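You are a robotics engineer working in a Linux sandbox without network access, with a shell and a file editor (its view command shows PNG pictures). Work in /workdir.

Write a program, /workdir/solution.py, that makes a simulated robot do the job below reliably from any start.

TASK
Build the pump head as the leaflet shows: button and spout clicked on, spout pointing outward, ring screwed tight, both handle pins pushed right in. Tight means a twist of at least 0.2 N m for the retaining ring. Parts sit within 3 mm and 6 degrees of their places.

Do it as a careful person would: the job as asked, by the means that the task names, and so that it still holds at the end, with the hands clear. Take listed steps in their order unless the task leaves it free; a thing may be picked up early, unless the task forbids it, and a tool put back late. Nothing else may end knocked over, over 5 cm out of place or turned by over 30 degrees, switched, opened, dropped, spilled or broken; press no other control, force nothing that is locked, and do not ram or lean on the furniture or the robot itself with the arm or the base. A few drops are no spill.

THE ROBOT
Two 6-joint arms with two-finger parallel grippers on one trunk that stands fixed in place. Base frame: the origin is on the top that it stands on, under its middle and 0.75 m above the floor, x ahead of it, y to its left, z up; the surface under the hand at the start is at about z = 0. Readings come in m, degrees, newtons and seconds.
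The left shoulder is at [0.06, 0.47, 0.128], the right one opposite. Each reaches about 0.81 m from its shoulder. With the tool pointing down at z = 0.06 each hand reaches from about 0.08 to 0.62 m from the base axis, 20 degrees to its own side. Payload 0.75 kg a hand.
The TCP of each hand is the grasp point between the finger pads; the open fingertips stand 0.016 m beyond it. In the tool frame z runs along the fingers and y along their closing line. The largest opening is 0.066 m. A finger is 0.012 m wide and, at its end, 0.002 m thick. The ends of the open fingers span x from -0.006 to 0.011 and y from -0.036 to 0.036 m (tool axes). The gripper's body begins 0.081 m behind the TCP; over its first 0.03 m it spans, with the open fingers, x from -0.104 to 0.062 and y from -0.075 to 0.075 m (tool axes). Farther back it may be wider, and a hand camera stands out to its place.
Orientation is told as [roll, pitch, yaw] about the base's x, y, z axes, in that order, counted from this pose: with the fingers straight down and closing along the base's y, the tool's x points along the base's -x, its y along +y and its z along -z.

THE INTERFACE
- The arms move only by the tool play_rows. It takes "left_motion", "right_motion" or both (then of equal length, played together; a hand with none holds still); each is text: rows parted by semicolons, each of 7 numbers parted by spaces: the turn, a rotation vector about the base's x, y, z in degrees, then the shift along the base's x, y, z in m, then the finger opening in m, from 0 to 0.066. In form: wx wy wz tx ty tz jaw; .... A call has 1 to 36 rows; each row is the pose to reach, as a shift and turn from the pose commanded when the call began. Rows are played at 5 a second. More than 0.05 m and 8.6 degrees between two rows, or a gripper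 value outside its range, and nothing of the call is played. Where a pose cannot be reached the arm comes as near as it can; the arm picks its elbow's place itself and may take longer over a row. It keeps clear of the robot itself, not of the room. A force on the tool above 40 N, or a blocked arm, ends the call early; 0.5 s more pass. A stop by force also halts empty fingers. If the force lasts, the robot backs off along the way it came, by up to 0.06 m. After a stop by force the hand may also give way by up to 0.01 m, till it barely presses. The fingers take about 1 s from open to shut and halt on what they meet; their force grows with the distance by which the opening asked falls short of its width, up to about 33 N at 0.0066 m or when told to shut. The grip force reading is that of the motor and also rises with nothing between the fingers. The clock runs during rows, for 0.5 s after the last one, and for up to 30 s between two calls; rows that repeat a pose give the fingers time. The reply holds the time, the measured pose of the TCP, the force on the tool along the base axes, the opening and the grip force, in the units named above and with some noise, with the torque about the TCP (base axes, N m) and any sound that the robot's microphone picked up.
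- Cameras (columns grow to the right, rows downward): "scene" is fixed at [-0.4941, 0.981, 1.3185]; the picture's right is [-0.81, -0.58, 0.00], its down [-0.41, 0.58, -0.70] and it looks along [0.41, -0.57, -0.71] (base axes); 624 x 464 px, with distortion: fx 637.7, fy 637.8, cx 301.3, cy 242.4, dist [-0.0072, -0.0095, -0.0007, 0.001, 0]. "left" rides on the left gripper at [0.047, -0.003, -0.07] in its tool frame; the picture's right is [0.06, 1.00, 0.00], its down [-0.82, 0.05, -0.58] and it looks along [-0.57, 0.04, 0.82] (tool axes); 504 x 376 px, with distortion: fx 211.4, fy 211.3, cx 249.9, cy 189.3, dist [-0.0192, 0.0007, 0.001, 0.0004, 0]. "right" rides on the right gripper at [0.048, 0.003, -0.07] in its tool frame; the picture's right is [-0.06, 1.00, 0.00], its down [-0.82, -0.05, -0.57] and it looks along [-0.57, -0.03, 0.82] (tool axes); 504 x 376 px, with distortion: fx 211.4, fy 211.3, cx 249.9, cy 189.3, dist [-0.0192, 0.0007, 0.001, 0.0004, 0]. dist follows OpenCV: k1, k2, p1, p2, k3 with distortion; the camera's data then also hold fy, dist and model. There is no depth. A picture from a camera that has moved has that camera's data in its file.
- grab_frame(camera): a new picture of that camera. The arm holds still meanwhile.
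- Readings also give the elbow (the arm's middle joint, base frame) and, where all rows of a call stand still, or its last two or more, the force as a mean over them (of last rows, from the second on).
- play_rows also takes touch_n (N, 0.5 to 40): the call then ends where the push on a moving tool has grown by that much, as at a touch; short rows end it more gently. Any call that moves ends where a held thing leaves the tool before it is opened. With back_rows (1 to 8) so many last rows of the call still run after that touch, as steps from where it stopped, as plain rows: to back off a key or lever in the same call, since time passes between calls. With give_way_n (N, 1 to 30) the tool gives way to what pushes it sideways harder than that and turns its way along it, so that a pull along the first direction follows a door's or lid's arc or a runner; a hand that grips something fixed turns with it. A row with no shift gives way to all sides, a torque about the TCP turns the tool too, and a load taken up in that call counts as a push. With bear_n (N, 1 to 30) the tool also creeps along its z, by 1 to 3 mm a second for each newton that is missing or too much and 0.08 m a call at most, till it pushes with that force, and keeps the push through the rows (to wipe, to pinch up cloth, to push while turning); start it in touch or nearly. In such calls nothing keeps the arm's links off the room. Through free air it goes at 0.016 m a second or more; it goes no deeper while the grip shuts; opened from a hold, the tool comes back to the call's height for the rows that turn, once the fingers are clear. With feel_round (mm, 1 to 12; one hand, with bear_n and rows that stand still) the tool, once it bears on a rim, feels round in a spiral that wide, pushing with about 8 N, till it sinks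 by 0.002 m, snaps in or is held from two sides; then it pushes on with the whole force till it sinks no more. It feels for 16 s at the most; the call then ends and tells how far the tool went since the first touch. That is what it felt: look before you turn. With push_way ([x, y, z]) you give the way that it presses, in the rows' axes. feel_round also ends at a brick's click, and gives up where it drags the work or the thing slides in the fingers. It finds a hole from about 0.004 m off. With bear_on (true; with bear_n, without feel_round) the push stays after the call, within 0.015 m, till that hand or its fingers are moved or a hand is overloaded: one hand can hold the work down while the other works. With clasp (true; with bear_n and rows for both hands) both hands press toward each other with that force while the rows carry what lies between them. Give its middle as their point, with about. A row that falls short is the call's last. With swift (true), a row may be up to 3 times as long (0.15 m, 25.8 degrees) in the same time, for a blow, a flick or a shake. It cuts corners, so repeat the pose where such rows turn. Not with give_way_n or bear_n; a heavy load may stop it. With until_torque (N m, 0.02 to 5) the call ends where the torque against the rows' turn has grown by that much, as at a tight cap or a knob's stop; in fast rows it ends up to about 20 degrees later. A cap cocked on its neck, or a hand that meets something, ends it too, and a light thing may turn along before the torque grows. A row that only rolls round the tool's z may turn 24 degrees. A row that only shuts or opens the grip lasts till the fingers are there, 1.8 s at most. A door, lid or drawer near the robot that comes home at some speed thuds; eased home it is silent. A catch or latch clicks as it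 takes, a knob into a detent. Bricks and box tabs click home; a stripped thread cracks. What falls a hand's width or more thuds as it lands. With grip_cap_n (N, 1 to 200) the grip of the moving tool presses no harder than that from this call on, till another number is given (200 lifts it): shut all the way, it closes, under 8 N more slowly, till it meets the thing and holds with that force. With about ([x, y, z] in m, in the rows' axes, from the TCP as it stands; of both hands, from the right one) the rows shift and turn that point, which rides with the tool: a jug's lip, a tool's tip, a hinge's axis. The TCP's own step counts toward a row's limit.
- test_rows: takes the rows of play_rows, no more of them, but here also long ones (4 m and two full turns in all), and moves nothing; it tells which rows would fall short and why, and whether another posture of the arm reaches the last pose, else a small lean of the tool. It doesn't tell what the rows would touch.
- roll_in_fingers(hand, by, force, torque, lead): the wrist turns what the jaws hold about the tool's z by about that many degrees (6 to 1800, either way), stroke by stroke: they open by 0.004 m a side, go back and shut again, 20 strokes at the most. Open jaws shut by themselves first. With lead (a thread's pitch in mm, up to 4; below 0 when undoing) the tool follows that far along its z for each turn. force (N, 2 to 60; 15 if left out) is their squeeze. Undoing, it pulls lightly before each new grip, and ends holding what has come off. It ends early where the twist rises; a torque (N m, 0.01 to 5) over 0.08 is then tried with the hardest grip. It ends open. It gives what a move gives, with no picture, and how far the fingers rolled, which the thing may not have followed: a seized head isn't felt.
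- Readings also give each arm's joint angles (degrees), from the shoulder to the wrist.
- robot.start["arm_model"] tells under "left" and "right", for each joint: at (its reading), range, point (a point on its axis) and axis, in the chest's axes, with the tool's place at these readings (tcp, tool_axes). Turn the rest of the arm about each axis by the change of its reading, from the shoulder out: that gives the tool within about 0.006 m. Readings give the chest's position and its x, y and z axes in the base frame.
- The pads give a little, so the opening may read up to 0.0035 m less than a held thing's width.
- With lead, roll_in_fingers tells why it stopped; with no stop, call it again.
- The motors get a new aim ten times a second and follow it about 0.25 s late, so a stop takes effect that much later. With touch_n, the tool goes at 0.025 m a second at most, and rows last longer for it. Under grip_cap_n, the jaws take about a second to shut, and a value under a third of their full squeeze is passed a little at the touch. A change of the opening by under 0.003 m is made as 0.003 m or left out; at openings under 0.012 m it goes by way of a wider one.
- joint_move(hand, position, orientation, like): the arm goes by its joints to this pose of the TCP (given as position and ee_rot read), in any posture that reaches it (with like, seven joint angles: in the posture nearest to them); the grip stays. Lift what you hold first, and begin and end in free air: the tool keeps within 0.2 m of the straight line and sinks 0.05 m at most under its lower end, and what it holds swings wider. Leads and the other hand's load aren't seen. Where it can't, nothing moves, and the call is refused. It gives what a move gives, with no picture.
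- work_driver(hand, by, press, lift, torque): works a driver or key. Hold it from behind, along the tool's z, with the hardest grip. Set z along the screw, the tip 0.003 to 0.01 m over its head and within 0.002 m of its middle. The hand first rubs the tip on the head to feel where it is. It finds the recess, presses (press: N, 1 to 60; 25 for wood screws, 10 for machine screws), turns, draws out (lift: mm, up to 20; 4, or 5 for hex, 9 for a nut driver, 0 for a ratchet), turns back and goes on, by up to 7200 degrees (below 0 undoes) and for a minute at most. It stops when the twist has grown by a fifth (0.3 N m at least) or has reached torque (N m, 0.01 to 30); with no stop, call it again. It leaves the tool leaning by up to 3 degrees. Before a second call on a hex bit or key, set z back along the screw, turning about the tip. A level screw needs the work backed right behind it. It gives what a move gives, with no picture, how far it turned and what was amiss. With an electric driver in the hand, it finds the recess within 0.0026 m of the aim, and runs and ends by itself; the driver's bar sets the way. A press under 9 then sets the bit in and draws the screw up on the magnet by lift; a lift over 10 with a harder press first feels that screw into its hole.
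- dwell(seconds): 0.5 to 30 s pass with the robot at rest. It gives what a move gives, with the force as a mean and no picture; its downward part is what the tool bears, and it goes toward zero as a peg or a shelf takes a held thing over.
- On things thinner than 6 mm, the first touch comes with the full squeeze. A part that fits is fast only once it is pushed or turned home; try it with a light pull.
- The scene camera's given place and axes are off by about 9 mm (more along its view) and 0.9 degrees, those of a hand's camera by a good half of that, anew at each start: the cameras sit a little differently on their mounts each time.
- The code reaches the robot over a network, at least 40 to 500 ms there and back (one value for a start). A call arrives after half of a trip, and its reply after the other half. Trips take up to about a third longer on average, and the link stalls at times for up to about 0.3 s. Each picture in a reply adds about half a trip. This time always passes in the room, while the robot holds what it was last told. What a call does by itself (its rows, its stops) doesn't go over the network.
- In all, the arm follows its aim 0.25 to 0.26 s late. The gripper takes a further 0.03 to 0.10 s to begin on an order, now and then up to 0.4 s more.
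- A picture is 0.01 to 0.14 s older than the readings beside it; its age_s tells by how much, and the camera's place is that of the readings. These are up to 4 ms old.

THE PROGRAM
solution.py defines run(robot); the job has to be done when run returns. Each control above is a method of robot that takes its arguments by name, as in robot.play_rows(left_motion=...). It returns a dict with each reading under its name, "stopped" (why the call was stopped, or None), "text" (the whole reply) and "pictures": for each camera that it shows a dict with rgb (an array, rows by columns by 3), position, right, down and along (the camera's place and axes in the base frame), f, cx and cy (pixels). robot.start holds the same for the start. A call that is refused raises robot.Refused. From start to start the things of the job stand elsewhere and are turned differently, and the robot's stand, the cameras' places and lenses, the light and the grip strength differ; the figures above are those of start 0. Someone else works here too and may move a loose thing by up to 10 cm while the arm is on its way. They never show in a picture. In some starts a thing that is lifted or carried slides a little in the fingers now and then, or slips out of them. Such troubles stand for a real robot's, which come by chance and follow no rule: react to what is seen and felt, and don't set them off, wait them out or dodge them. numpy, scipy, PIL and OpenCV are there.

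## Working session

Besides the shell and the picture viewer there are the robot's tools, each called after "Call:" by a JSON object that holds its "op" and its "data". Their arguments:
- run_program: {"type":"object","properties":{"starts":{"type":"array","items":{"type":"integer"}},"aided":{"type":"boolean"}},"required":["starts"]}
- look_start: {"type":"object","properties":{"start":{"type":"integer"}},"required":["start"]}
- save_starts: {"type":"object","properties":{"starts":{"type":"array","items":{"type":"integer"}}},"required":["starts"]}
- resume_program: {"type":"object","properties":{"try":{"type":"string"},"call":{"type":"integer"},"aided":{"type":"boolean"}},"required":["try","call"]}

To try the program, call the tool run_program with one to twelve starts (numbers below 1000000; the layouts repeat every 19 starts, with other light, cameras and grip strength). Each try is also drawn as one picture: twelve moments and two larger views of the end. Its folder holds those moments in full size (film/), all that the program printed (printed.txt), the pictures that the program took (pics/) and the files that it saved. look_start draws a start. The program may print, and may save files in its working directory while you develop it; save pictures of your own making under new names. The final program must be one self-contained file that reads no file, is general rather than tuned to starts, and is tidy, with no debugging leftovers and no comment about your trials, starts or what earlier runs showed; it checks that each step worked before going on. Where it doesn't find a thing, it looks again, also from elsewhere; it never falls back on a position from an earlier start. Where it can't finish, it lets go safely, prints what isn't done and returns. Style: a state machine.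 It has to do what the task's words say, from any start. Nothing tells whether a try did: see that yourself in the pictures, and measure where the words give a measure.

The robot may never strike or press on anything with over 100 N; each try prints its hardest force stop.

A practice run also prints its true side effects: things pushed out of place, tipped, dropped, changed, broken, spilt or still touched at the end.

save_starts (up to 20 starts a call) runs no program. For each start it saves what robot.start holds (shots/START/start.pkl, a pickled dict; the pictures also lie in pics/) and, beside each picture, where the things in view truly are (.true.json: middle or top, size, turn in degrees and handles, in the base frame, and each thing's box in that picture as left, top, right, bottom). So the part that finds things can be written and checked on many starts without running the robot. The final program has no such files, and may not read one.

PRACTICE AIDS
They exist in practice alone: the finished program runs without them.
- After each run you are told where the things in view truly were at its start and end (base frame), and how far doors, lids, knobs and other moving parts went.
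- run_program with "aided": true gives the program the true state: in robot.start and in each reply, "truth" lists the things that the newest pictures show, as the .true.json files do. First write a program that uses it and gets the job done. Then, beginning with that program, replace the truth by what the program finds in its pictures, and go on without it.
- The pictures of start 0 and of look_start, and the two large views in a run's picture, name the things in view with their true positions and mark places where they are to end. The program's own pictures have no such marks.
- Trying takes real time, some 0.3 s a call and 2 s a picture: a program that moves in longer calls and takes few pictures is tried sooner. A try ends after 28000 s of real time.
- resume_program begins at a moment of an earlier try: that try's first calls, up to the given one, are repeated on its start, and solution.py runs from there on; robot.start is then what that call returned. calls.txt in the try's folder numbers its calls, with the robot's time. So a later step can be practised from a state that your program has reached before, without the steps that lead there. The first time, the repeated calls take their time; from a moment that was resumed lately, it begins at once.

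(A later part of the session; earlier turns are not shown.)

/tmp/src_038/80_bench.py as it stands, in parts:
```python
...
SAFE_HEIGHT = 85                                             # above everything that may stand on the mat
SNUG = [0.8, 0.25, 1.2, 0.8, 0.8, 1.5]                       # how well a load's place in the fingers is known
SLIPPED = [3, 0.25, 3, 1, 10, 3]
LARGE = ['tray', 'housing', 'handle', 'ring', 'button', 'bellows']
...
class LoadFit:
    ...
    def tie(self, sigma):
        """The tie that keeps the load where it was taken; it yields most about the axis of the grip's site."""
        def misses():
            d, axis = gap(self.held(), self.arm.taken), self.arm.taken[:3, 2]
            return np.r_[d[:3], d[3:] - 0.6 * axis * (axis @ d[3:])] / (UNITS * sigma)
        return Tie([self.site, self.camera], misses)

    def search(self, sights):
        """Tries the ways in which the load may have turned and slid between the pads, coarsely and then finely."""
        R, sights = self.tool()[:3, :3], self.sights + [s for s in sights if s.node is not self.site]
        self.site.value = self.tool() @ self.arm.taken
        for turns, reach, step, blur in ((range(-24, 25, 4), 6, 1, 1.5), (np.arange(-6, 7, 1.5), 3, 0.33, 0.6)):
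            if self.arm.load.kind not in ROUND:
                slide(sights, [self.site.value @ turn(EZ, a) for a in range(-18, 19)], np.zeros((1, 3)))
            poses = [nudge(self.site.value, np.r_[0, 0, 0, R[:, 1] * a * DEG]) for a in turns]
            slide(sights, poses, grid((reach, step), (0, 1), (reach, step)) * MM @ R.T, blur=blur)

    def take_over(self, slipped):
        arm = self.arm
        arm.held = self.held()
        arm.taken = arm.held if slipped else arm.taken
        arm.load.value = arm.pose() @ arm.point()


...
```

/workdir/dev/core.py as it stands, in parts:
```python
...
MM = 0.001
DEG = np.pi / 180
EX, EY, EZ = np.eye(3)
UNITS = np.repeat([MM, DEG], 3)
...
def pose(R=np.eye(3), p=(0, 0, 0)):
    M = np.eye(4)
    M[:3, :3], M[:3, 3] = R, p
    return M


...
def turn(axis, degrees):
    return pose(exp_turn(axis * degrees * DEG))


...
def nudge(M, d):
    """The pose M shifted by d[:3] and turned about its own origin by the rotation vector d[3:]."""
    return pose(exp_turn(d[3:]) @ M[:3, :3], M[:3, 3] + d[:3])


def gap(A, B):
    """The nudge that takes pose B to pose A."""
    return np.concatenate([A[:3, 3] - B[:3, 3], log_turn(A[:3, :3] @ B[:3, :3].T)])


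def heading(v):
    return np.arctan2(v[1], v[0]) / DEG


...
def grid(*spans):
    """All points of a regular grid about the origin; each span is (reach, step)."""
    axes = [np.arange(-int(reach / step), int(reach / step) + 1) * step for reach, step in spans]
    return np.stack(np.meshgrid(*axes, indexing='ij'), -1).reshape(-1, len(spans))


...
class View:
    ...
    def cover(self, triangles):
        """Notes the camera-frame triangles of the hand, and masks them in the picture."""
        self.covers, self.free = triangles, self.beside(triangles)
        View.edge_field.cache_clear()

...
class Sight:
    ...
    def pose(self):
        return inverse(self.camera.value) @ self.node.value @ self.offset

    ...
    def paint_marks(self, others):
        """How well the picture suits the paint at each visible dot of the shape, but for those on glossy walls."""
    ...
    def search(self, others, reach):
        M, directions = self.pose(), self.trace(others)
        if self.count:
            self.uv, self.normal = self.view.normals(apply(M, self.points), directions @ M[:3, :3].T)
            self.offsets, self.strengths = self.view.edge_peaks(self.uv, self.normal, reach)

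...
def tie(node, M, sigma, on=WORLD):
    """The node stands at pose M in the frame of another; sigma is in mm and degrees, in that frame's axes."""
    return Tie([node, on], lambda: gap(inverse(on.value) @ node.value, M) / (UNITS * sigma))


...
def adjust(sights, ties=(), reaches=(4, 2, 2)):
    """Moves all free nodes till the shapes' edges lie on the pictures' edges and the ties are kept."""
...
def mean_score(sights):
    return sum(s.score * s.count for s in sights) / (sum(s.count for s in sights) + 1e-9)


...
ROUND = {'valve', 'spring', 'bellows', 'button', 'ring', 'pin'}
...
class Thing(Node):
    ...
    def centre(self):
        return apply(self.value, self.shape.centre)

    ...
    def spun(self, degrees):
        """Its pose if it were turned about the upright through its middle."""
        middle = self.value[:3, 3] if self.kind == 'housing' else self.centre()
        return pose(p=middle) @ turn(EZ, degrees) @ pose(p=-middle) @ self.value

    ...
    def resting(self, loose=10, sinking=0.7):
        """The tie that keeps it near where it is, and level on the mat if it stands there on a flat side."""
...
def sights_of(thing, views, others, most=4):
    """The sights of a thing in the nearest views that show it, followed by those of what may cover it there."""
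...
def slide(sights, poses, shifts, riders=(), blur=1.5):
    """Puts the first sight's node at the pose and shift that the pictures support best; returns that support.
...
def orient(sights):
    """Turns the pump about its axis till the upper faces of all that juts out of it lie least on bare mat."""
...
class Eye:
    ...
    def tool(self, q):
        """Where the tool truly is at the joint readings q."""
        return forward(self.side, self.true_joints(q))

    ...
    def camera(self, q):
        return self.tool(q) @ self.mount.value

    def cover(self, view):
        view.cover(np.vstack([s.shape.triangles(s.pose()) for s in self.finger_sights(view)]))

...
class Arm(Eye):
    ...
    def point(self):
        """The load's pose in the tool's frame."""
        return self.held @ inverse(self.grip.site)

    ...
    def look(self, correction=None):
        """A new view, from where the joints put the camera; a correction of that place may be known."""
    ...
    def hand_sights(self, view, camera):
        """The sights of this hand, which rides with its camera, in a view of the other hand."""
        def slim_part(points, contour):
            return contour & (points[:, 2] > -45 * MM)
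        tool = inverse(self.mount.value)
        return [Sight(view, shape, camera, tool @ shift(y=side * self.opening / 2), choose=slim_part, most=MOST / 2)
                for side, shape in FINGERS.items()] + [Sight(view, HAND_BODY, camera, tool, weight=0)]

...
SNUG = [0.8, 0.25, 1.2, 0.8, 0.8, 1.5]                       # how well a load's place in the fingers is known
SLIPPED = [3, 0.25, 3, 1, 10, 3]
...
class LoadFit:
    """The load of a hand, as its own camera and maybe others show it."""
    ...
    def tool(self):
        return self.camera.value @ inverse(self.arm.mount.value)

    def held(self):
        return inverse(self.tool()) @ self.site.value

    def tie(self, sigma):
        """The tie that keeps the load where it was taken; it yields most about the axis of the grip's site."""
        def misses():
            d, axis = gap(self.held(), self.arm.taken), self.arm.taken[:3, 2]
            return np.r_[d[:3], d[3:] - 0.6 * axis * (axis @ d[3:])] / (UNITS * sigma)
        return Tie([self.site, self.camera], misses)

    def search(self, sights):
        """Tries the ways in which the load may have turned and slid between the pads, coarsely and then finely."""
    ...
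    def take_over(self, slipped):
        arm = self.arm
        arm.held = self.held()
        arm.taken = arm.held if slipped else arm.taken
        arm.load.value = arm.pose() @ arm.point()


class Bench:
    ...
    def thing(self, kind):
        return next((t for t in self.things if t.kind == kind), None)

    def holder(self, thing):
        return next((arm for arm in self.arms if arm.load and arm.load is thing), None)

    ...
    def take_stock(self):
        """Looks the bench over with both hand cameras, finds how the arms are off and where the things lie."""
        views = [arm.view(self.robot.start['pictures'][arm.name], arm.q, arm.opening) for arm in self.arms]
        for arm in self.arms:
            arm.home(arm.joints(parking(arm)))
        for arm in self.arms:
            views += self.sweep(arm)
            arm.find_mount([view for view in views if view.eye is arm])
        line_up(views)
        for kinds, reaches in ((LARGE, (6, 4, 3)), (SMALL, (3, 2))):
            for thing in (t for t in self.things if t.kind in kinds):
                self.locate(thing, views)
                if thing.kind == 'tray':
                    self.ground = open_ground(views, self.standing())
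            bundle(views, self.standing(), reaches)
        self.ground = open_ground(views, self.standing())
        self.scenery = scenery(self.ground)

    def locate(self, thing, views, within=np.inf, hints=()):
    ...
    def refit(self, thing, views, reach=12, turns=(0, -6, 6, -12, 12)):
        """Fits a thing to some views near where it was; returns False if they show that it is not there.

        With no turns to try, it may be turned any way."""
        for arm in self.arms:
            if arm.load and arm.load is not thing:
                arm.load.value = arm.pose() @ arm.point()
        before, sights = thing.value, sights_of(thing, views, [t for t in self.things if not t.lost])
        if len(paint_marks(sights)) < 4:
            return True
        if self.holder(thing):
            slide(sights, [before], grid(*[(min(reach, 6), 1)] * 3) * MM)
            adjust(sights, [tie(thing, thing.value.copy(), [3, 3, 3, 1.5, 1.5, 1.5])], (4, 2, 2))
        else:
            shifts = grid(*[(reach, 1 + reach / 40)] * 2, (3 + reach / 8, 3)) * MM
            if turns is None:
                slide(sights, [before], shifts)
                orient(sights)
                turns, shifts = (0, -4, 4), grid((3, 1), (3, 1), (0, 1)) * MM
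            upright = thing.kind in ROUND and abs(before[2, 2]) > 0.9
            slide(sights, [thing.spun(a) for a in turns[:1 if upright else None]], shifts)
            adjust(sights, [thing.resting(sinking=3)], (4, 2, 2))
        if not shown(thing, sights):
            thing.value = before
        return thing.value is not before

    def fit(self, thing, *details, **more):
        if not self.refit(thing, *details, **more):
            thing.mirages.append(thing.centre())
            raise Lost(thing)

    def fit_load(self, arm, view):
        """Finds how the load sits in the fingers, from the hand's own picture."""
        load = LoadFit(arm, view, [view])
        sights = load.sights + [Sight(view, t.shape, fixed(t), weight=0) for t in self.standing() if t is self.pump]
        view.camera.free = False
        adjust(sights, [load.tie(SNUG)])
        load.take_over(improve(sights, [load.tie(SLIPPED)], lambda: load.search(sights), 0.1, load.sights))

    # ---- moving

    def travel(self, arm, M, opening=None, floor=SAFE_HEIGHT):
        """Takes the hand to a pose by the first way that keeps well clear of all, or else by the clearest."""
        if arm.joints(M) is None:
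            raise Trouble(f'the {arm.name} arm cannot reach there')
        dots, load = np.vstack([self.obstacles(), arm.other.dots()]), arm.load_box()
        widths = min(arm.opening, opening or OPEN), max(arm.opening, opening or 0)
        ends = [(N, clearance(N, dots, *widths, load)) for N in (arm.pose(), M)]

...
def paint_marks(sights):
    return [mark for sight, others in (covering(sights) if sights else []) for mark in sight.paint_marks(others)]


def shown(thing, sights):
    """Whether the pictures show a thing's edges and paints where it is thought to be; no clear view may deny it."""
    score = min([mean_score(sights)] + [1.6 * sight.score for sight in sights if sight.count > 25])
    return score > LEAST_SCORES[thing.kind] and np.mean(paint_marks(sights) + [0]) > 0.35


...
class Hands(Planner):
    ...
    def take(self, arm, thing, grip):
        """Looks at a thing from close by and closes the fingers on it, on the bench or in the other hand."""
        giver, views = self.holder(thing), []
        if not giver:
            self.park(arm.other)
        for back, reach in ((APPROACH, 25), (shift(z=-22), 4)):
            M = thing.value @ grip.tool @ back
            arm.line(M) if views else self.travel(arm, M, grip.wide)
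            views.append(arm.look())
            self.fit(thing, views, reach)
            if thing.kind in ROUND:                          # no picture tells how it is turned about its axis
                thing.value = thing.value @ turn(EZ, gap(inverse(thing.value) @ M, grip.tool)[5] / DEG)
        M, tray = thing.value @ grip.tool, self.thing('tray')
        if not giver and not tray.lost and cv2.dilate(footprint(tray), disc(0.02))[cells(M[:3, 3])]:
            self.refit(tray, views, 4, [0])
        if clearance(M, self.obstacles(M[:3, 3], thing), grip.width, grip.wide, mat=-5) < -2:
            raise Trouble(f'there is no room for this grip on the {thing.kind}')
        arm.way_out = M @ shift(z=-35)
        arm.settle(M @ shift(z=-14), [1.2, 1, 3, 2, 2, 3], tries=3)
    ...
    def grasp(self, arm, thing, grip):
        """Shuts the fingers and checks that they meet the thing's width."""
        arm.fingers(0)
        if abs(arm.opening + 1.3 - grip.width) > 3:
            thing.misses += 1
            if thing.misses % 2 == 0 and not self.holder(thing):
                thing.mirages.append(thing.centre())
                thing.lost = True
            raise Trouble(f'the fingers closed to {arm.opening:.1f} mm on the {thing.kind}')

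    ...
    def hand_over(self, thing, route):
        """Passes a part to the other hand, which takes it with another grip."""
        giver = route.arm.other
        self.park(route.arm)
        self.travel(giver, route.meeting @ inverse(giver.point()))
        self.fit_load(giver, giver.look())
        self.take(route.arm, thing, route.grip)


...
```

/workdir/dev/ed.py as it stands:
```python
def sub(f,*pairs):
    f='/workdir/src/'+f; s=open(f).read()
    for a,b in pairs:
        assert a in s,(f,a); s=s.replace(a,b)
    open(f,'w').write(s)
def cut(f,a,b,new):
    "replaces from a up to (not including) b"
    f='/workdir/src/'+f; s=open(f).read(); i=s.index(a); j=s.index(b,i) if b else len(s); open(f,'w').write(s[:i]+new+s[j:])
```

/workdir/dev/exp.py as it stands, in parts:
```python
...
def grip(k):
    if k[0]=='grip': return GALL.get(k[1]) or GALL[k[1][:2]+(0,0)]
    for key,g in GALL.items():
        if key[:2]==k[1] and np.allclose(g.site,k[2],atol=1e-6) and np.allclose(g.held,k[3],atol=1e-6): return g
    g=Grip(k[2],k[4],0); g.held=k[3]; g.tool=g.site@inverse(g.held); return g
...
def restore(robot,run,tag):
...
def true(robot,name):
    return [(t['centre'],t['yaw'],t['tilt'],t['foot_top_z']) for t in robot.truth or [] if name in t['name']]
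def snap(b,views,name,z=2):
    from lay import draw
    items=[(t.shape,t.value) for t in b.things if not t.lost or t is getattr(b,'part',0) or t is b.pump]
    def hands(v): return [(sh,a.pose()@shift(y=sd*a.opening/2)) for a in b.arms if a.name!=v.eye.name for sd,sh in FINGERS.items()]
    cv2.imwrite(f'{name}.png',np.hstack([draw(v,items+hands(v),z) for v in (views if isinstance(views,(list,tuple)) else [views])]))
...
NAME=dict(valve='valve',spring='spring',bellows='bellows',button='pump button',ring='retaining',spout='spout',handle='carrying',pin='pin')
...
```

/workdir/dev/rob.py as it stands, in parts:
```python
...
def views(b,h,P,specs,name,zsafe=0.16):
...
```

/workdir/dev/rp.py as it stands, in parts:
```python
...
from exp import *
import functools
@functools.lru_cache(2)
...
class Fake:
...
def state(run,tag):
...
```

```bash
cd /workdir/dev; export OMP_NUM_THREADS=1 OPENBLAS_NUM_THREADS=1 PYTHONPATH=.:$PYTHONPATH; cp core.py /tmp/core_038.py; cat > /tmp/e.py <<'E'
from ed import *
cut('80_bench.py',"        for arm in self.arms:\n            if arm.load and arm.load is not thing:","        if not shown(thing, sights):\n            thing.value = before",'''        for arm in self.arms:
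            if arm.load:
                arm.load.value = arm.pose() @ arm.point()
        before, sights = thing.value, sights_of(thing, views, [t for t in self.things if not t.lost])
        if len(paint_marks(sights)) < 4:
            return True
        shifts = grid(*[(reach, 1 + reach / 40)] * 2, (3 + reach / 8, 3)) * MM
        if turns is None:
            slide(sights, [before], shifts)
            orient(sights)
            turns, shifts = (0, -4, 4), grid((3, 1), (3, 1), (0, 1)) * MM
        upright = thing.kind in ROUND and abs(before[2, 2]) > 0.9
        slide(sights, [thing.spun(a) for a in turns[:1 if upright else None]], shifts)
        adjust(sights, [thing.resting(sinking=3)], (4, 2, 2))
''')
sub('80_bench.py',('''    # ---- moving
''','''    def fit_offer(self, giver, views):
        """Finds a load that is held out to the other hand, as that hand's joints have it, in the views of both."""
        own, fingers = giver.look(), []
        load = LoadFit(giver, own, [*views, own])
        for view in views:
            view.camera.free = False
            giver.other.cover(view)
            fingers += giver.hand_sights(view, own.camera)
        sights, ties = load.sights + fingers, [tie(own.camera, own.camera.value, [4, 4, 4, 0.8, 0.8, 0.8])]
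        slide(sights, [load.site.value], grid(*[(12, 1.5)] * 3) * MM, [own.camera], 2)
        adjust(sights, ties + [load.tie(SNUG)])
        load.take_over(improve(sights, ties + [load.tie(SLIPPED)], lambda: load.search(sights), 0.03, load.sights))
        giver.load.value = load.tool() @ giver.point()

    # ---- moving
'''))
sub('85_hands.py',("            self.fit(thing, views, reach)\n","            self.fit_offer(giver, views) if giver else self.fit(thing, views, reach)\n"),
("        self.fit_load(giver, giver.look())\n        self.take(route.arm","        self.fit_load(giver, giver.look())\n        self.take(route.arm"),
("if thing.misses % 2 == 0 and not self.holder(thing):","if thing.misses % 2 == 0:"))
E
python3 /tmp/e.py; cd ..; python3 build.py; cd dev; cat > hv2.py <<'E'
"replays hand-overs: hv2.py RUN... ; compares with the truth and with the old estimate"
from rp import *
import re,core
from multiprocessing import Pool
def cases(run):
    tag=None;old=[]
    for l in open(f'/workdir/runs/{run}/log.txt'):
        if l.startswith('=='): tag=l.split()[1]+'_'+l.split()[4]
        m=re.search(r'fit (!!.*was )?(\w+) sc \[([^]]*)\] paint \S+ at \[([^]]*)\] yaw (\S+) true \(([^)]*)\)',l)
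        if m and m.group(2)!='housing':
            p=np.array(m.group(4).split(),float)
            if p[2]>60 and (len(m.group(3).split())>1 or m.group(1)): yield run,tag,p,float(m.group(5))
def one(c):
    run,tag,p,yaw=c
    job,it=state(run,tag); t=job.part; giver=job.holder(t); views=[]; S={}
    if not giver: return
    im=core.improve
    def improve(sights,*a):
        r=im(sights,*a); S['s']=np.array([s.score for s in sights if s.weight]); S['r']=r; return r
    core.improve=improve
    for n,a in it:
        if a is giver: job.fit_load(a,a.look()); reck=t.centre()
        else:
            views.append(a.look()); job.fit_offer(giver,views); e1=t.centre() if len(views)==1 else e1
            if len(views)==2: break
    core.improve=im
    T=true(job.robot,NAME[t.kind]); T=min(T,key=lambda x:np.linalg.norm(x[0]-t.centre())); R=a.pose()[:3,:3]
    f=lambda x:(((x-np.array(T[0]))@R)/MM).round().astype(int)
    print(run,tag,t.kind,'reck',f(reck),'old',f(p*MM),'one',f(e1),'new',f(t.centre()),'yaw old %d new %d'%((yaw-T[1]+90+180)%360-180,(heading(t.value[:3,0])-T[1]+90+180)%360-180),S['r'],S['s'],flush=True)
    if os.environ.get('P'): snap(job,views+[giver.look()],f'/workdir/v/h_{run}_{tag}',2)
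if __name__=='__main__':
    C=[c for r in sys.argv[1:] for d in sorted(glob.glob(f'/workdir/runs/{r}*')) for c in cases(d.split('/')[-1])]
    with Pool(2) as p: p.map(one,C,1)
E
P=1 python3 hv2.py 038_start47 038_start46 037 2>&1 | tail -30
```

```text
038_start47 494_fetch spout reck [ 0 -1  1] old [ 0 -1  1] one [-1  1  1] new [-1  1  1] yaw old 10 new 9 False [0.11 0.49 0.37 0.49]
038_start47 597_fetch spout reck [-2 12 -1] old [-3 12 -1] one [ 3 -2 -6] new [ 3 -2 -6] yaw old 30 new 29 False [0.25 0.27 0.   0.3 ]
038_start47 434_fetch spout reck [ 0  2 -3] old [ 0  1 -2] one [ 0  0 -2] new [ 0  0 -2] yaw old 15 new 15 False [0.49 0.52 0.38 0.8  0.79 0.91 0.66]
038_start47 636_fetch spout reck [0 1 1] old [-3  1 13] one [0 2 2] new [-1  2  3] yaw old -5 new -2 False [0.31 0.35 0.46 0.46 0.51 0.44 0.73]
038_start46 487_fetch spout reck [ 3  1 -2] old [ 2 -1 -1] one [ 2 -1  0] new [ 2 -1 -1] yaw old 9 new 8 False [0.39 0.42 0.45 0.74 0.75 0.77 0.68]
038_start46 755_fetch pin reck [ 2 -2  0] old [ 1 -1  1] one [ 0 -1  1] new [ 0 -1  1] yaw old 101 new 100 False [0.68 0.72 0.53 0.61 0.77 0.63 0.67]
038_start46 534_fetch spout reck [ 1 -2  2] old [-1  7  8] one [0 2 2] new [0 2 3] yaw old 26 new 16 False [0.38 0.32 0.24 0.18 0.61 0.12 0.62]
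037_start19 378_fetch spout reck [-3 -1  2] old [-3 -3 -2] one [-3 -3  0] new [-3 -2 -1] yaw old 11 new 11 True [0.53 0.49 0.31 0.65 0.73 0.57 0.81]
037_start20 367_fetch spout reck [ 4 -1  4] old [ 5 -3  3] one [ 4 -3  5] new [ 4 -3  3] yaw old -6 new -6 False [0.47 0.5  0.44 0.67 0.55 0.43 0.65]
037_start21 381_fetch spout reck [-1  5  9] old [-3  8  7] one [-4  8  9] new [-3  8  7] yaw old -5 new -5 False [0.48 0.43 0.38 0.65 0.68 0.6  0.71]
037_start23 347_fetch spout reck [ 4  5 -4] old [1 7 0] one [ 2  5 -4] new [ 2  5 -4] yaw old -11 new -8 False [0.44 0.34 0.31 0.52 0.65 0.44 0.36]
037_start25 360_fetch spout reck [-3  0  1] old [-2  0  0] one [-2  1 -1] new [-2  0  0] yaw old 6 new 4 True [0.51 0.55 0.41 0.79 0.54 0.78 0.47]
037_start26 422_fetch spout reck [-4  3  2] old [-9  5  3] one [-8  1 -1] new [-8  1  1] yaw old 14 new 17 False [0.45 0.44 0.39 0.6  0.69 0.71 0.65]
037_start27 382_fetch spout reck [-3 -2 -1] old [-2  1 -3] one [-2  0 -2] new [-2  0 -2] yaw old 28 new 28 True [0.51 0.48 0.44 0.73 0.72 0.61 0.68]
037_start36 386_fetch spout reck [ 2 -6 -4] old [ 2 -6 -4] one [ 3 -3 -4] new [ 3 -3 -5] yaw old -7 new -4 False [0.53 0.48 0.27 0.49 0.71 0.62 0.79]
```

View /workdir/v/h_038_start47_494_fetch.png

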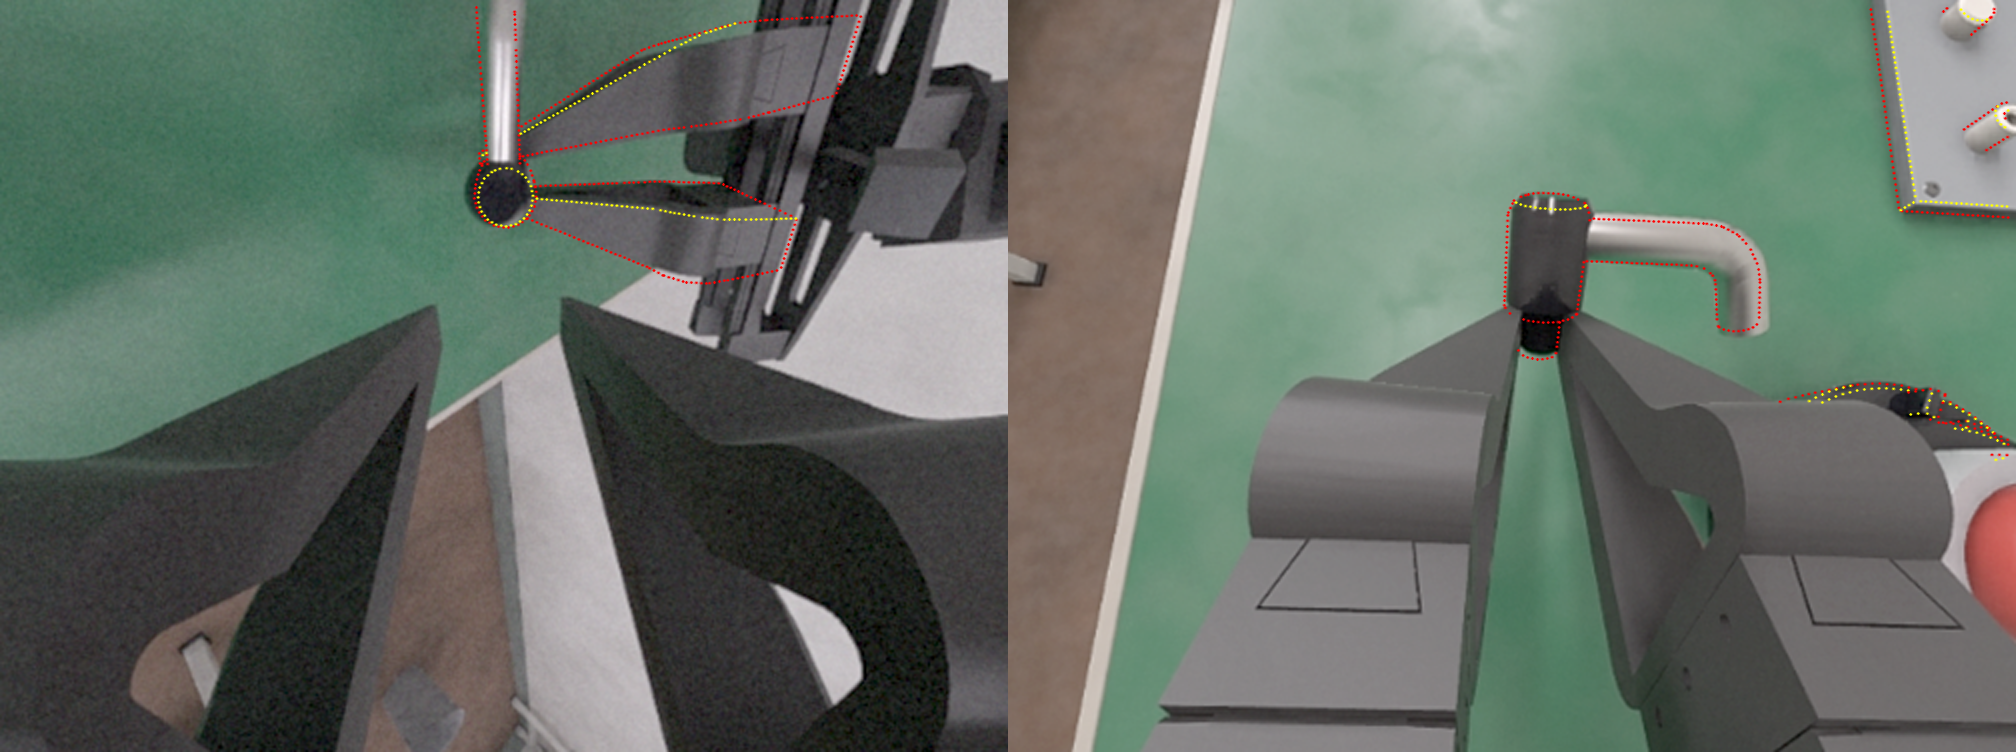

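View /workdir/v/h_038_start47_597_fetch.png

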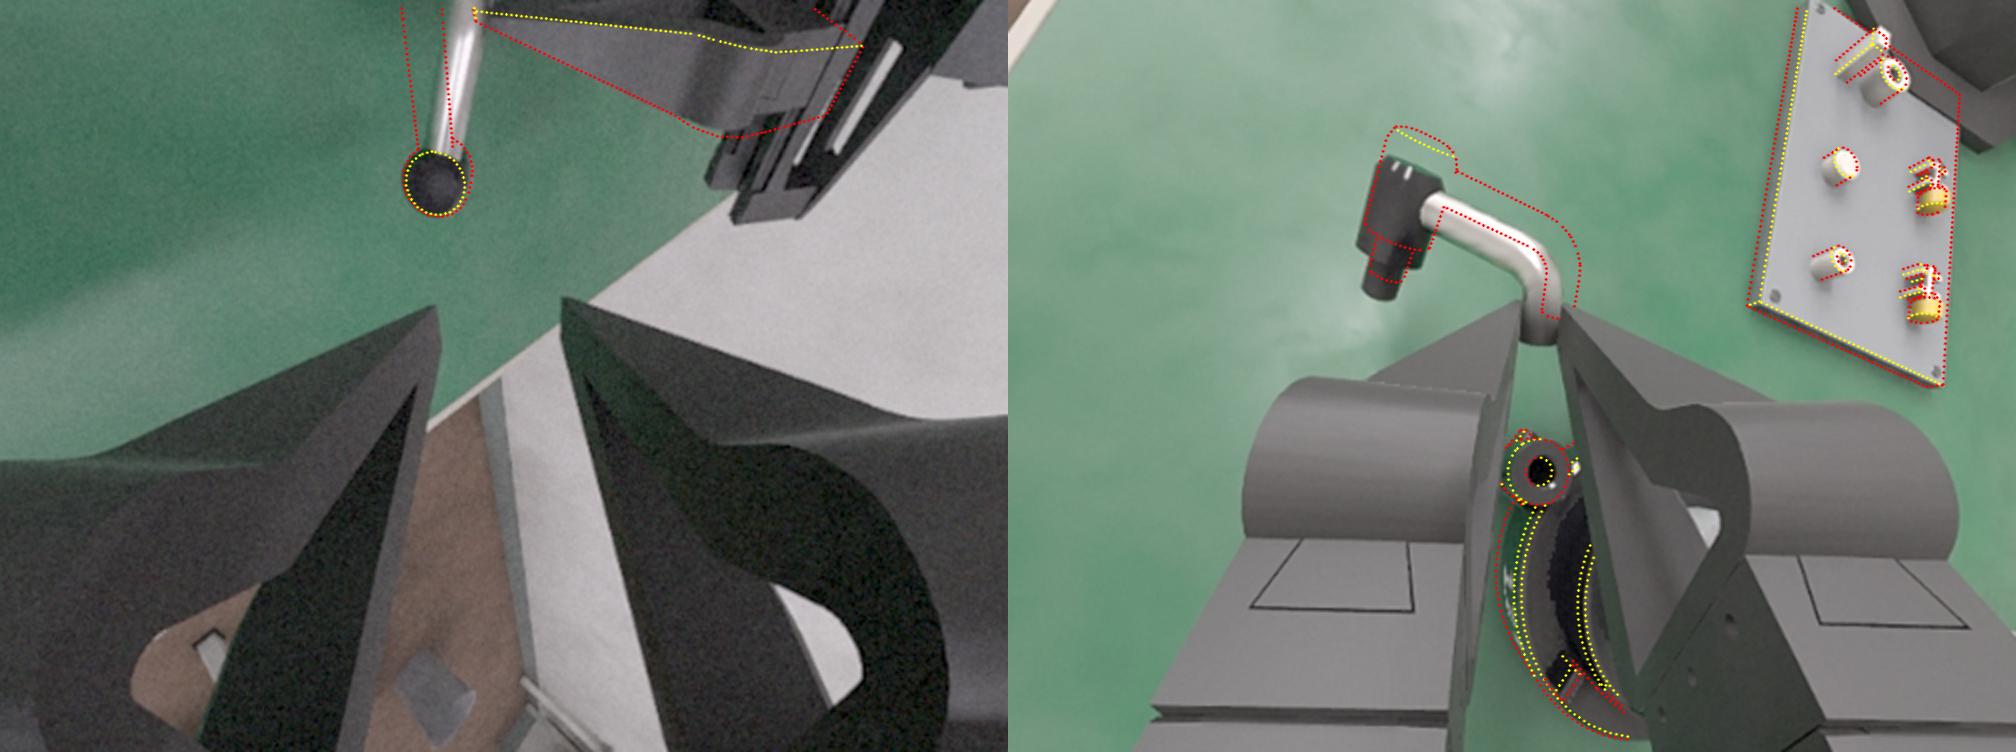

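```bash
cd /workdir/dev; export OMP_NUM_THREADS=1 OPENBLAS_NUM_THREADS=1 PYTHONPATH=.:$PYTHONPATH; cat > /tmp/q.py <<'E'
from rp import *
import core
for tag in ('585_fetch','597_fetch'):
    job,it=state('038_start47',tag); t=job.part
    if tag=='585_fetch':
        job2,_=state('038_start47','597_fetch'); g=job2.holder(job2.part); print('held',(gap(g.held,g.grip.held)/UNITS).round(1),'taken',(gap(g.taken,g.grip.held)/UNITS).round(1)); continue
    g=job.holder(t)
    for n,a in it:
        if a is g:
            v=a.look(); L=LoadFit(a,v,[v]); v.camera.free=False
            base=L.tool()@a.grip.held
            for ang in range(-60,61,6):
                L.site.value=base@turn(EZ,ang); s=slide(L.sights,[L.site.value],grid((4,1),(0,1),(4,1))*MM@L.tool()[:3,:3].T)
                adjust(L.sights,[tie(L.site,L.site.value,[2,2,2,3,3,3])]); print(ang,round(s,2),round(mean_score(L.sights),2),(gap(L.held(),a.grip.held)/UNITS).round(1))
            break
E
python3 /tmp/q.py
```

```text
held [ 2.1 -0.   1.3 -0.  -1.1  0.7] taken [ 2.1 -0.   1.3 -0.  -1.1  0.7]
-60 0.1 0.2 [  0.4  -0.4   4.3 -60.1   0.4  -0. ]
-54 0.11 0.23 [  2.9  -0.4   0.8 -53.6   0.    0.4]
-48 0.1 0.19 [  1.1   0.5   3.2 -48.1   0.   -0.3]
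-42 0.13 0.2 [ -3.   -0.2  -3.  -42.   -0.1  -0.1]
-36 0.17 0.2 [  2.4  -0.1  -3.8 -35.9  -0.1  -0.2]
-30 0.33 0.25 [  2.5  -0.3  -3.9 -29.5   0.    0. ]
-24 0.47 0.32 [  0.2   0.7   3.7 -23.2   0.2  -0.3]
-18 0.36 0.37 [  0.9   1.    4.4 -19.3  -0.5  -0.4]
-12 0.3 0.27 [  2.1   0.5   4.  -12.   -0.   -0.2]
-6 0.27 0.24 [ 3.  -0.4  3.8 -5.8  0.2  0.2]
0 0.23 0.27 [ 4.  -0.7  0.9 -0.2 -0.1  0.9]
6 0.2 0.23 [ 4.  -0.7  2.9  5.8 -0.1  0.6]
12 0.17 0.19 [ 4.1 -0.3  4.  12.   0.   0.4]
18 0.17 0.18 [ 4.1 -0.2  4.1 18.  -0.   0.8]
24 0.17 0.2 [ 3.6  0.1  4.2 24.3 -0.1  1.1]
30 0.14 0.14 [ 4.  -0.4  4.  29.6 -0.3  0.4]
36 0.14 0.14 [ 3.8 -0.2  4.  36.3  0.1  0.5]
42 0.08 0.15 [ 3.1 -0.4  3.9 42.1  0.1  0.1]
48 0.11 0.22 [ 1.2  0.4  4.  48.5 -0.1  0.9]
54 0.15 0.22 [ 2.9 -0.4  0.3 54.3  0.4 -0.1]
60 0.12 0.17 [ 0.2  0.4  3.  59.8  0.1 -0.3]
```

```bash
cd /workdir/dev; export OMP_NUM_THREADS=1 OPENBLAS_NUM_THREADS=1 PYTHONPATH=.:$PYTHONPATH; cat > /tmp/e.py <<'E'
from ed import *
cut('80_bench.py',"        for turns, reach, step, blur in ((range(-24","    def take_over",'''        for fineness, reach, step, blur in ((4, 6, 1, 1.5), (1.5, 3, 0.33, 0.6)):
            shifts = grid((reach, step), (0, 1), (reach, step)) * MM @ R.T
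            if self.arm.load.kind not in ROUND:
                slide(sights, [self.site.value @ turn(EZ, a * fineness) for a in range(-9, 10)], shifts, blur=blur)
            poses = [nudge(self.site.value, np.r_[0, 0, 0, R[:, 1] * a * fineness * DEG]) for a in range(-6, 7)]
            slide(sights, poses, shifts, blur=blur)

''')
E
python3 /tmp/e.py; cd ..; python3 build.py; cd dev; P=1 python3 hv2.py 038_start47 038_start46 037 2>&1 | tail -30; cat w1.py
```

```text
038_start47 494_fetch spout reck [ 0 -1  1] old [ 0 -1  1] one [0 1 1] new [0 1 1] yaw old 10 new 7 True [0.23 0.51 0.19 0.49]
038_start47 434_fetch spout reck [ 0  2 -3] old [ 0  1 -2] one [ 0  0 -2] new [ 0  0 -2] yaw old 15 new 15 False [0.48 0.52 0.38 0.8  0.8  0.91 0.64]
038_start47 597_fetch spout reck [-2 12 -1] old [-3 12 -1] one [ 1  4 -3] new [ 1  4 -3] yaw old 30 new 30 False [0.11 0.28 0.   0.33]
038_start46 487_fetch spout reck [ 3  1 -2] old [ 2 -1 -1] one [ 2 -1  0] new [ 2 -1 -1] yaw old 9 new 8 False [0.4  0.44 0.45 0.73 0.74 0.76 0.69]
038_start47 636_fetch spout reck [0 1 1] old [-3  1 13] one [0 2 2] new [-1  2  3] yaw old -5 new -2 False [0.31 0.35 0.46 0.46 0.51 0.44 0.73]
038_start46 755_fetch pin reck [ 2 -2  0] old [ 1 -1  1] one [ 0 -1  1] new [ 0 -1  1] yaw old 101 new 100 False [0.68 0.72 0.53 0.61 0.77 0.63 0.67]
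038_start46 534_fetch spout reck [ 1 -2  2] old [-1  7  8] one [0 2 2] new [0 2 3] yaw old 26 new 16 False [0.37 0.32 0.23 0.18 0.61 0.12 0.62]
037_start20 367_fetch spout reck [ 4 -1  4] old [ 5 -3  3] one [ 4 -3  5] new [ 4 -3  3] yaw old -6 new -6 False [0.47 0.48 0.45 0.66 0.55 0.46 0.65]
037_start19 378_fetch spout reck [-4  0  0] old [-3 -3 -2] one [-4 -2 -1] new [-3 -2 -1] yaw old 11 new 11 False [0.5  0.53 0.38 0.67 0.7  0.55 0.84]
037_start21 381_fetch spout reck [-1  5  9] old [-3  8  7] one [-4  8  9] new [-3  8  7] yaw old -5 new -5 False [0.52 0.43 0.37 0.64 0.69 0.6  0.72]
037_start23 347_fetch spout reck [ 4  5 -4] old [1 7 0] one [ 2  5 -4] new [ 2  5 -4] yaw old -11 new -8 False [0.44 0.34 0.31 0.52 0.65 0.44 0.36]
037_start25 360_fetch spout reck [-3  0  1] old [-2  0  0] one [-2  1 -1] new [-2  0  0] yaw old 6 new 4 True [0.51 0.55 0.41 0.79 0.54 0.78 0.47]
037_start26 422_fetch spout reck [-4  3  2] old [-9  5  3] one [-8  1 -1] new [-8  1  1] yaw old 14 new 17 False [0.44 0.45 0.39 0.59 0.69 0.71 0.65]
037_start27 382_fetch spout reck [-3 -2 -1] old [-2  1 -3] one [-2  0 -2] new [-2  1 -2] yaw old 28 new 29 True [0.48 0.56 0.43 0.74 0.72 0.6  0.65]
037_start36 386_fetch spout reck [ 2 -6 -4] old [ 2 -6 -4] one [ 3 -5 -5] new [ 3 -5 -5] yaw old -7 new -6 True [0.6  0.66 0.26 0.45 0.68 0.59 0.82]
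"Dev only: replays the watches of recorded inserts and compares with the truth."
from rp import *
from w2 import zoom
from multiprocessing import Pool
def errors(job,arm):
    k=job.part.kind; T=true(job.robot,NAME[k]); H=true(job.robot,'housing')
    if not T or not H: return None
    P=job.pump.value; h=apply(P,SHAPES['housing'].centre); est=arm.load.centre()-h
    t=min(T,key=lambda t:np.linalg.norm(np.array(t[0])-H[0][0]-est))
    Rt=turn(EZ,H[0][1]-90)[:3,:3]
    e=(P[:3,:3].T@est-Rt.T@(np.array(t[0])-H[0][0]))/MM
    return e,angle(arm.load.value[:3,2],P[:3,2]),t[2],(heading(P[:3,0])-H[0][1]+90+180)%360-180 if k in ROUND else (heading(arm.load.value[:3,0])-heading(P[:3,0])-t[1]+H[0][1]+180)%360-180
def one(a):
    run,t=a; job,it=state(run,t); arm=job.option.arm; out=[]; last=None; count=0
    if not arm.load: return out
    if RESET: arm.taken=arm.held=nudge(arm.grip.held,gap(arm.taken,arm.grip.held)*[1,0,1,0,0,0]*(abs(gap(arm.taken,arm.grip.held)[4])<1.5*DEG))
    for t_ in job.fitted:
        if t_.kind=='ring' and job.part.kind!='ring': job.fitted[t_]=shift(z=46.5); job.reshape()
    job.lookout=None
    for n,a in it:
        try:
            if a is arm.other and last==(n-1,arm):
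                if count==0: job.fit(job.pump,[a.look()],25,turns=range(-6,7,2))
                GAIN.clear(); t0=time.time(); vs=job.watch(arm,[6,1.5,0.5][min(count,2)]); count+=1; e=errors(job,arm)
                out.append((run[-7:],n,job.part.kind,job.off(arm.load,job.option.seat)[2],e,np.array(SC),np.array(GAIN[-2:]),gap(arm.held,arm.grip.held)/UNITS,time.time()-t0))
                if n in PIC: snap(job,vs,f'/workdir/v/w{n}'); cv2.imwrite(f'/workdir/v/z{n}.png',zoom(job,vs,arm,40,5))
                if count>=MAXN: break
        except Trouble as e: out.append((run,n,str(e))); break
        last=n,a
    return out
GAIN=[]; _im=core.improve
def improve(sights,ties,search,margin,judges):
    s=mean_score(judges); r=_im(sights,ties,search,margin,judges); GAIN.append(mean_score(judges)-s); SC[:]=[x.score for x in sights if x.weight]; return r
core.improve=improve; SC=[]
RESET=False; MAXN=int(os.environ.get('N',5)); PIC=[int(x) for x in os.environ.get('PIC','').split()]
if __name__=='__main__':
    kinds=[a for a in sys.argv[1:] if a in NAME] or list(NAME); runs=[a for a in sys.argv[1:] if '_start' in a]
    jobs=[(r,t) for r in runs for t in tags(r,['insert']) if restore(None,r,t).part.kind in kinds]
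    E=[]
    with Pool(2) as p:
        for out in p.imap(one,jobs):
            for o in out:
                if len(o)==3: print(*o)
                elif o[4] is None: print(*o[:3])
                elif E.append(np.r_[o[4][0],(o[4][1]-o[4][2]),o[4][3]]) or not os.environ.get('Q'): print('%s %d %-7s out %5.1f err %s tilt %4.1f/%d yaw %4.1f sc %s gain %s held %s'%(*o[:4],o[4][0].round(1),*o[4][1:],(o[5]*100).astype(int),(o[6]*100).astype(int),o[7][[0,2,4,5]].round(1)))
    E=abs(np.array(E)); print(len(E),'med',np.median(E,0),'p80',np.percentile(E,80,0),'p95',np.percentile(E,95,0))
```

```bash
cd /workdir/dev; export OMP_NUM_THREADS=1 OPENBLAS_NUM_THREADS=1 PYTHONPATH=.:$PYTHONPATH; cat > /tmp/q.py <<'E'
from hv2 import *
for r in ('035','037','038'):
  for d in sorted(glob.glob(f'/workdir/runs/{r}*')):
    for run,tag,p,yaw in cases(d.split('/')[-1]):
        try: job=restore(None,run,tag)
        except Exception as e: print(run,e); continue
        g=job.holder(job.part)
        if g: print(run,tag,job.part.kind,(g.grip.site[:3,3]/MM).round(),(gap(g.held,g.grip.held)/UNITS).round(1))
E
python3 /tmp/q.py
```

```text
035_start11 403_fetch spout [26.  0. 27.] [ 0.8  0.  -0.1  0.  -0.2  0.4]
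035_start12 360_fetch spout [0. 0. 5.] [0.3 0.  0.6 0.  0.1 0.4]
035_start13 371_fetch spout [0. 0. 5.] [ 1.1  0.   0.8 -0.  -0.   0.4]
035_start14 342_fetch spout [0. 0. 5.] [ 1.1 -0.1  0.4  0.2  0.  -0.3]
035_start15 376_fetch spout [31.  0. 27.] [-1.3 -0.   2.9 -0.1  4.7  1.4]
035_start16 333_fetch spout [45.  0. 15.] [ 1.3  0.  -0.   0.  -0.7 -0.8]
035_start17 355_fetch spout [45.  0. 15.] [ 0.4  0.   2.9 -0.1 -1.2 -1.6]
035_start17 1061_fetch pin [0. 0. 7.] [-0.7  0.1 -0.2  0.   3.7 -0.5]
035_start5 407_fetch spout [0. 0. 5.] [ 0.4  0.   0.4 -0.   0.1  0.3]
035_start9 382_fetch spout [0. 0. 5.] [ 1.6  0.  -0.8  0.2 -1.7  0.4]
037_start19 378_fetch spout [0. 0. 5.] [ 0.4  0.   1.4 -0.6 -0.4 -0.1]
037_start20 367_fetch spout [45.  0. 15.] [ 0.1 -0.  -0.1  0.7  0.1  0.1]
037_start21 381_fetch spout [0. 0. 5.] [ 1.2 -0.   0.9  0.5 -0.3  0.1]
037_start23 347_fetch spout [31.  0. 27.] [-1.8 -0.  -0.4 -0.  -0.2  0.6]
037_start25 360_fetch spout [31.  0. 27.] [-2.   0.   0.5 -0.3  2.5  1.8]
037_start26 422_fetch spout [0. 0. 5.] [ 0.  -0.   0.7  0.3 -0.2 -0.2]
037_start27 382_fetch spout [0. 0. 5.] [ 0.9 -0.   0.7  0.6  0.   0.4]
037_start36 386_fetch spout [45.  0. 15.] [ 0.4  0.   2.3 -0.2 -0.7 -1.9]
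038_start41 111_fetch valve [0. 0. 5.] [ 0.1  0.   0.6 -0.1 -0.3  0.4]
038_start41 251_fetch spring [0. 0. 7.] [-1.  -0.  -0.2  0.  -0.1 -0.1]
038_start41 415_fetch bellows [ 0.  0. 14.] [-0.2 -0.  -0.1 -0.1 -0.2  0.2]
038_start46 487_fetch spout [0. 0. 5.] [ 1.2 -0.  -0.2  0.4  1.1  0.5]
038_start46 534_fetch spout [31.  0. 27.] [3.3 0.  0.5 0.1 5.8 0.3]
038_start46 755_fetch pin [0. 0. 7.] [-0.6 -0.  -2.   0.   0.  -0.2]
038_start47 434_fetch spout [0. 0. 5.] [ 3.7  0.  -1.4  0.2 -1.1  0.3]
038_start47 494_fetch spout [0. 0. 5.] [ 0.8  0.  -1.2 -0.4 -0.6 -0.1]
038_start47 597_fetch spout [45.  0. 15.] [ 2.1 -0.   1.3 -0.  -1.1  0.7]
038_start47 636_fetch spout [0. 0. 5.] [ 2.6 -0.  -0.2  0.3 -0.4  0.5]
038_start49 371_fetch spout [31.  0. 27.] [-1.3 -0.   0.4 -0.2  0.   1.4]
038_start49 587_fetch pin [0. 0. 7.] [-0.3  0.   0.7 -0.  -0.   0.2]
```

```bash
cd /workdir/dev; export OMP_NUM_THREADS=1 OPENBLAS_NUM_THREADS=1 PYTHONPATH=.:$PYTHONPATH; cat > /tmp/e.py <<'E'
from ed import *
cut('80_bench.py',"        sights, ties = load.sights + fingers,","        giver.load.value = load.tool()",'''        sights, reckoned = load.sights + fingers, own.camera.value
        ties = [tie(own.camera, reckoned, [4, 4, 4, 0.8, 0.8, 0.8])]

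        def place(slipped=True):
            own.camera.value = reckoned
            if slipped:
                load.search(load.sights[-1:])
            slide(sights, [load.site.value], grid(*[(12, 1.5)] * 3) * MM, [own.camera], 2)

        place(False)
        adjust(sights, ties + [load.tie(SNUG)])
        load.take_over(improve(sights, ties + [load.tie(SLIPPED)], place, 0.03, load.sights))
''')
sub('80_bench.py',("        R, sights = self.tool()[:3, :3], self.sights + [s for s in sights if s.node is not self.site]\n","        R, sights = self.tool()[:3, :3], sorted(sights, key=lambda sight: sight.node is not self.site)\n"))
E
python3 /tmp/e.py; cd ..; python3 build.py; cd dev; P=1 python3 hv2.py 038_start47 038_start46 037 2>&1 | tail -30
```

```text
038_start47 494_fetch spout reck [ 0 -1  1] old [ 0 -1  1] one [-1  1  1] new [-1  1  1] yaw old 10 new 8 True [0.2  0.49 0.21 0.49]
038_start47 434_fetch spout reck [ 0  2 -3] old [ 0  1 -2] one [ 0  0 -1] new [ 0  0 -2] yaw old 15 new 15 True [0.49 0.52 0.38 0.8  0.79 0.88 0.65]
038_start47 597_fetch spout reck [-2 12 -1] old [-3 12 -1] one [ 1  4 -3] new [ 1  4 -3] yaw old 30 new 30 False [0.11 0.28 0.   0.33]
038_start46 487_fetch spout reck [ 3  1 -2] old [ 2 -1 -1] one [ 2 -1  0] new [ 2 -1 -1] yaw old 9 new 8 False [0.4  0.44 0.45 0.73 0.74 0.76 0.69]
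038_start47 636_fetch spout reck [0 1 1] old [-3  1 13] one [0 2 2] new [-1  2  3] yaw old -5 new -2 False [0.31 0.35 0.46 0.46 0.51 0.44 0.73]
038_start46 755_fetch pin reck [ 2 -2  0] old [ 1 -1  1] one [ 0 -1  2] new [ 0 -1  1] yaw old 101 new 99 False [0.62 0.67 0.53 0.56 0.76 0.56 0.64]
038_start46 534_fetch spout reck [ 1 -2  2] old [-1  7  8] one [ 2  0 -1] new [1 0 1] yaw old 26 new 12 False [0.34 0.31 0.33 0.65 0.66 0.5  0.63]
037_start20 367_fetch spout reck [ 4 -1  4] old [ 5 -3  3] one [ 4 -3  5] new [ 4 -3  3] yaw old -6 new -6 False [0.47 0.48 0.45 0.66 0.55 0.46 0.65]
037_start19 378_fetch spout reck [-4  0  0] old [-3 -3 -2] one [-4 -2 -1] new [-3 -2 -1] yaw old 11 new 11 False [0.5  0.53 0.38 0.67 0.7  0.55 0.84]
037_start21 381_fetch spout reck [-1  5  9] old [-3  8  7] one [-4  8  9] new [-3  8  7] yaw old -5 new -5 False [0.47 0.43 0.38 0.65 0.68 0.6  0.71]
037_start23 347_fetch spout reck [ 4  5 -4] old [1 7 0] one [ 2  5 -4] new [ 2  5 -4] yaw old -11 new -8 False [0.44 0.34 0.31 0.52 0.65 0.44 0.36]
037_start25 360_fetch spout reck [-3  0  1] old [-2  0  0] one [-2  1 -1] new [-2  1  0] yaw old 6 new 3 False [0.51 0.43 0.39 0.79 0.53 0.77 0.44]
037_start26 422_fetch spout reck [-4  3  2] old [-9  5  3] one [-7  1 -1] new [-8  1  1] yaw old 14 new 17 False [0.44 0.45 0.39 0.59 0.69 0.71 0.66]
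037_start27 382_fetch spout reck [-3 -2 -1] old [-2  1 -3] one [-2  0 -2] new [-2  0 -3] yaw old 28 new 26 True [0.51 0.44 0.48 0.74 0.69 0.6  0.62]
037_start36 386_fetch spout reck [ 2 -6 -4] old [ 2 -6 -4] one [ 2 -5 -3] new [ 3 -5 -5] yaw old -7 new -5 True [0.52 0.47 0.28 0.46 0.69 0.62 0.84]
```

```bash
cd /workdir/dev; export OMP_NUM_THREADS=1 OPENBLAS_NUM_THREADS=1 PYTHONPATH=.:$PYTHONPATH; cat > /tmp/e.py <<'E'
from ed import *
sub('80_bench.py',("            return np.r_[d[:3], d[3:] - 0.6 * axis * (axis @ d[3:])] / (UNITS * sigma)\n","            return np.r_[d[:3] / MM, (d[3:] - axis * (axis @ d[3:])) / DEG, axis @ d[3:] / DEG] / sigma\n"),
("SNUG = [0.8, 0.25, 1.2, 0.8, 0.8, 1.5]                       #","SNUG = [0.8, 0.25, 1.2, 0.8, 0.8, 1.5, 3.5]                  #"),
("SLIPPED = [3, 0.25, 3, 1, 10, 3]","SLIPPED = [3, 0.25, 3, 1, 10, 3, 12]"),
('''"""The tie that keeps the load where it was taken; it yields most about the axis of the grip's site."""''','''"""The tie that keeps the load where it was taken: along and about the tool's axes, and about the site's."""'''))
E
python3 /tmp/e.py; cd ..; python3 build.py; cd dev; P=1 python3 hv2.py 038_start47 038_start46 037 2>&1 | tail -30
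```

```text
038_start47 494_fetch spout reck [ 0 -1  2] old [ 0 -1  1] one [-1  2  2] new [-1  2  2] yaw old 10 new 5 True [0.27 0.49 0.3  0.49]
038_start47 434_fetch spout reck [ 0  3 -3] old [ 0  1 -2] one [ 0  0 -2] new [ 0  0 -2] yaw old 15 new 15 True [0.49 0.52 0.38 0.8  0.79 0.91 0.64]
038_start47 597_fetch spout reck [0 2 0] old [-3 12 -1] one [0 3 2] new [0 3 2] yaw old 30 new 17 False [0.44 0.58 0.   0.34]
038_start47 636_fetch spout reck [0 1 1] old [-3  1 13] one [0 2 2] new [-1  2  3] yaw old -5 new -2 False [0.31 0.35 0.46 0.46 0.51 0.44 0.73]
038_start46 487_fetch spout reck [ 3  1 -2] old [ 2 -1 -1] one [ 2 -1 -1] new [ 2 -1  0] yaw old 9 new 8 False [0.4  0.42 0.45 0.75 0.75 0.77 0.69]
038_start46 755_fetch pin reck [ 2 -2  0] old [ 1 -1  1] one [ 0 -1  2] new [ 0 -1  1] yaw old 101 new 99 False [0.63 0.67 0.53 0.56 0.76 0.56 0.64]
038_start46 534_fetch spout reck [ 1 -2  2] old [-1  7  8] one [ 1  1 -1] new [1 1 1] yaw old 26 new 12 False [0.53 0.47 0.4  0.65 0.65 0.5  0.64]
037_start19 378_fetch spout reck [-3  0  0] old [-3 -3 -2] one [-4 -2 -1] new [-3 -2 -2] yaw old 11 new 11 False [0.49 0.5  0.39 0.65 0.73 0.56 0.82]
037_start20 367_fetch spout reck [ 4 -1  4] old [ 5 -3  3] one [ 4 -3  5] new [ 4 -3  3] yaw old -6 new -6 False [0.47 0.46 0.44 0.66 0.55 0.45 0.64]
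037_start21 381_fetch spout reck [-1  5  9] old [-3  8  7] one [-4  7  9] new [-3  8  7] yaw old -5 new -5 False [0.47 0.45 0.37 0.64 0.69 0.6  0.72]
037_start23 347_fetch spout reck [ 4  3 -4] old [1 7 0] one [ 2  3 -4] new [ 2  4 -3] yaw old -11 new -10 False [0.43 0.37 0.49 0.44 0.64 0.35 0.39]
037_start25 360_fetch spout reck [-3  0  1] old [-2  0  0] one [-2  1 -1] new [-2  1  0] yaw old 6 new 3 False [0.51 0.42 0.4  0.79 0.53 0.77 0.44]
037_start26 422_fetch spout reck [-4  1  1] old [-9  5  3] one [-8  2  1] new [-8  2  1] yaw old 14 new 17 False [0.42 0.36 0.41 0.62 0.7  0.69 0.67]
037_start27 382_fetch spout reck [-3 -1 -2] old [-2  1 -3] one [-2  0 -1] new [-2  0 -2] yaw old 28 new 27 False [0.49 0.41 0.51 0.73 0.67 0.56 0.65]
037_start36 386_fetch spout reck [ 2 -6 -4] old [ 2 -6 -4] one [ 2 -5 -3] new [ 3 -5 -4] yaw old -7 new -6 False [0.6  0.68 0.25 0.48 0.69 0.56 0.79]
```

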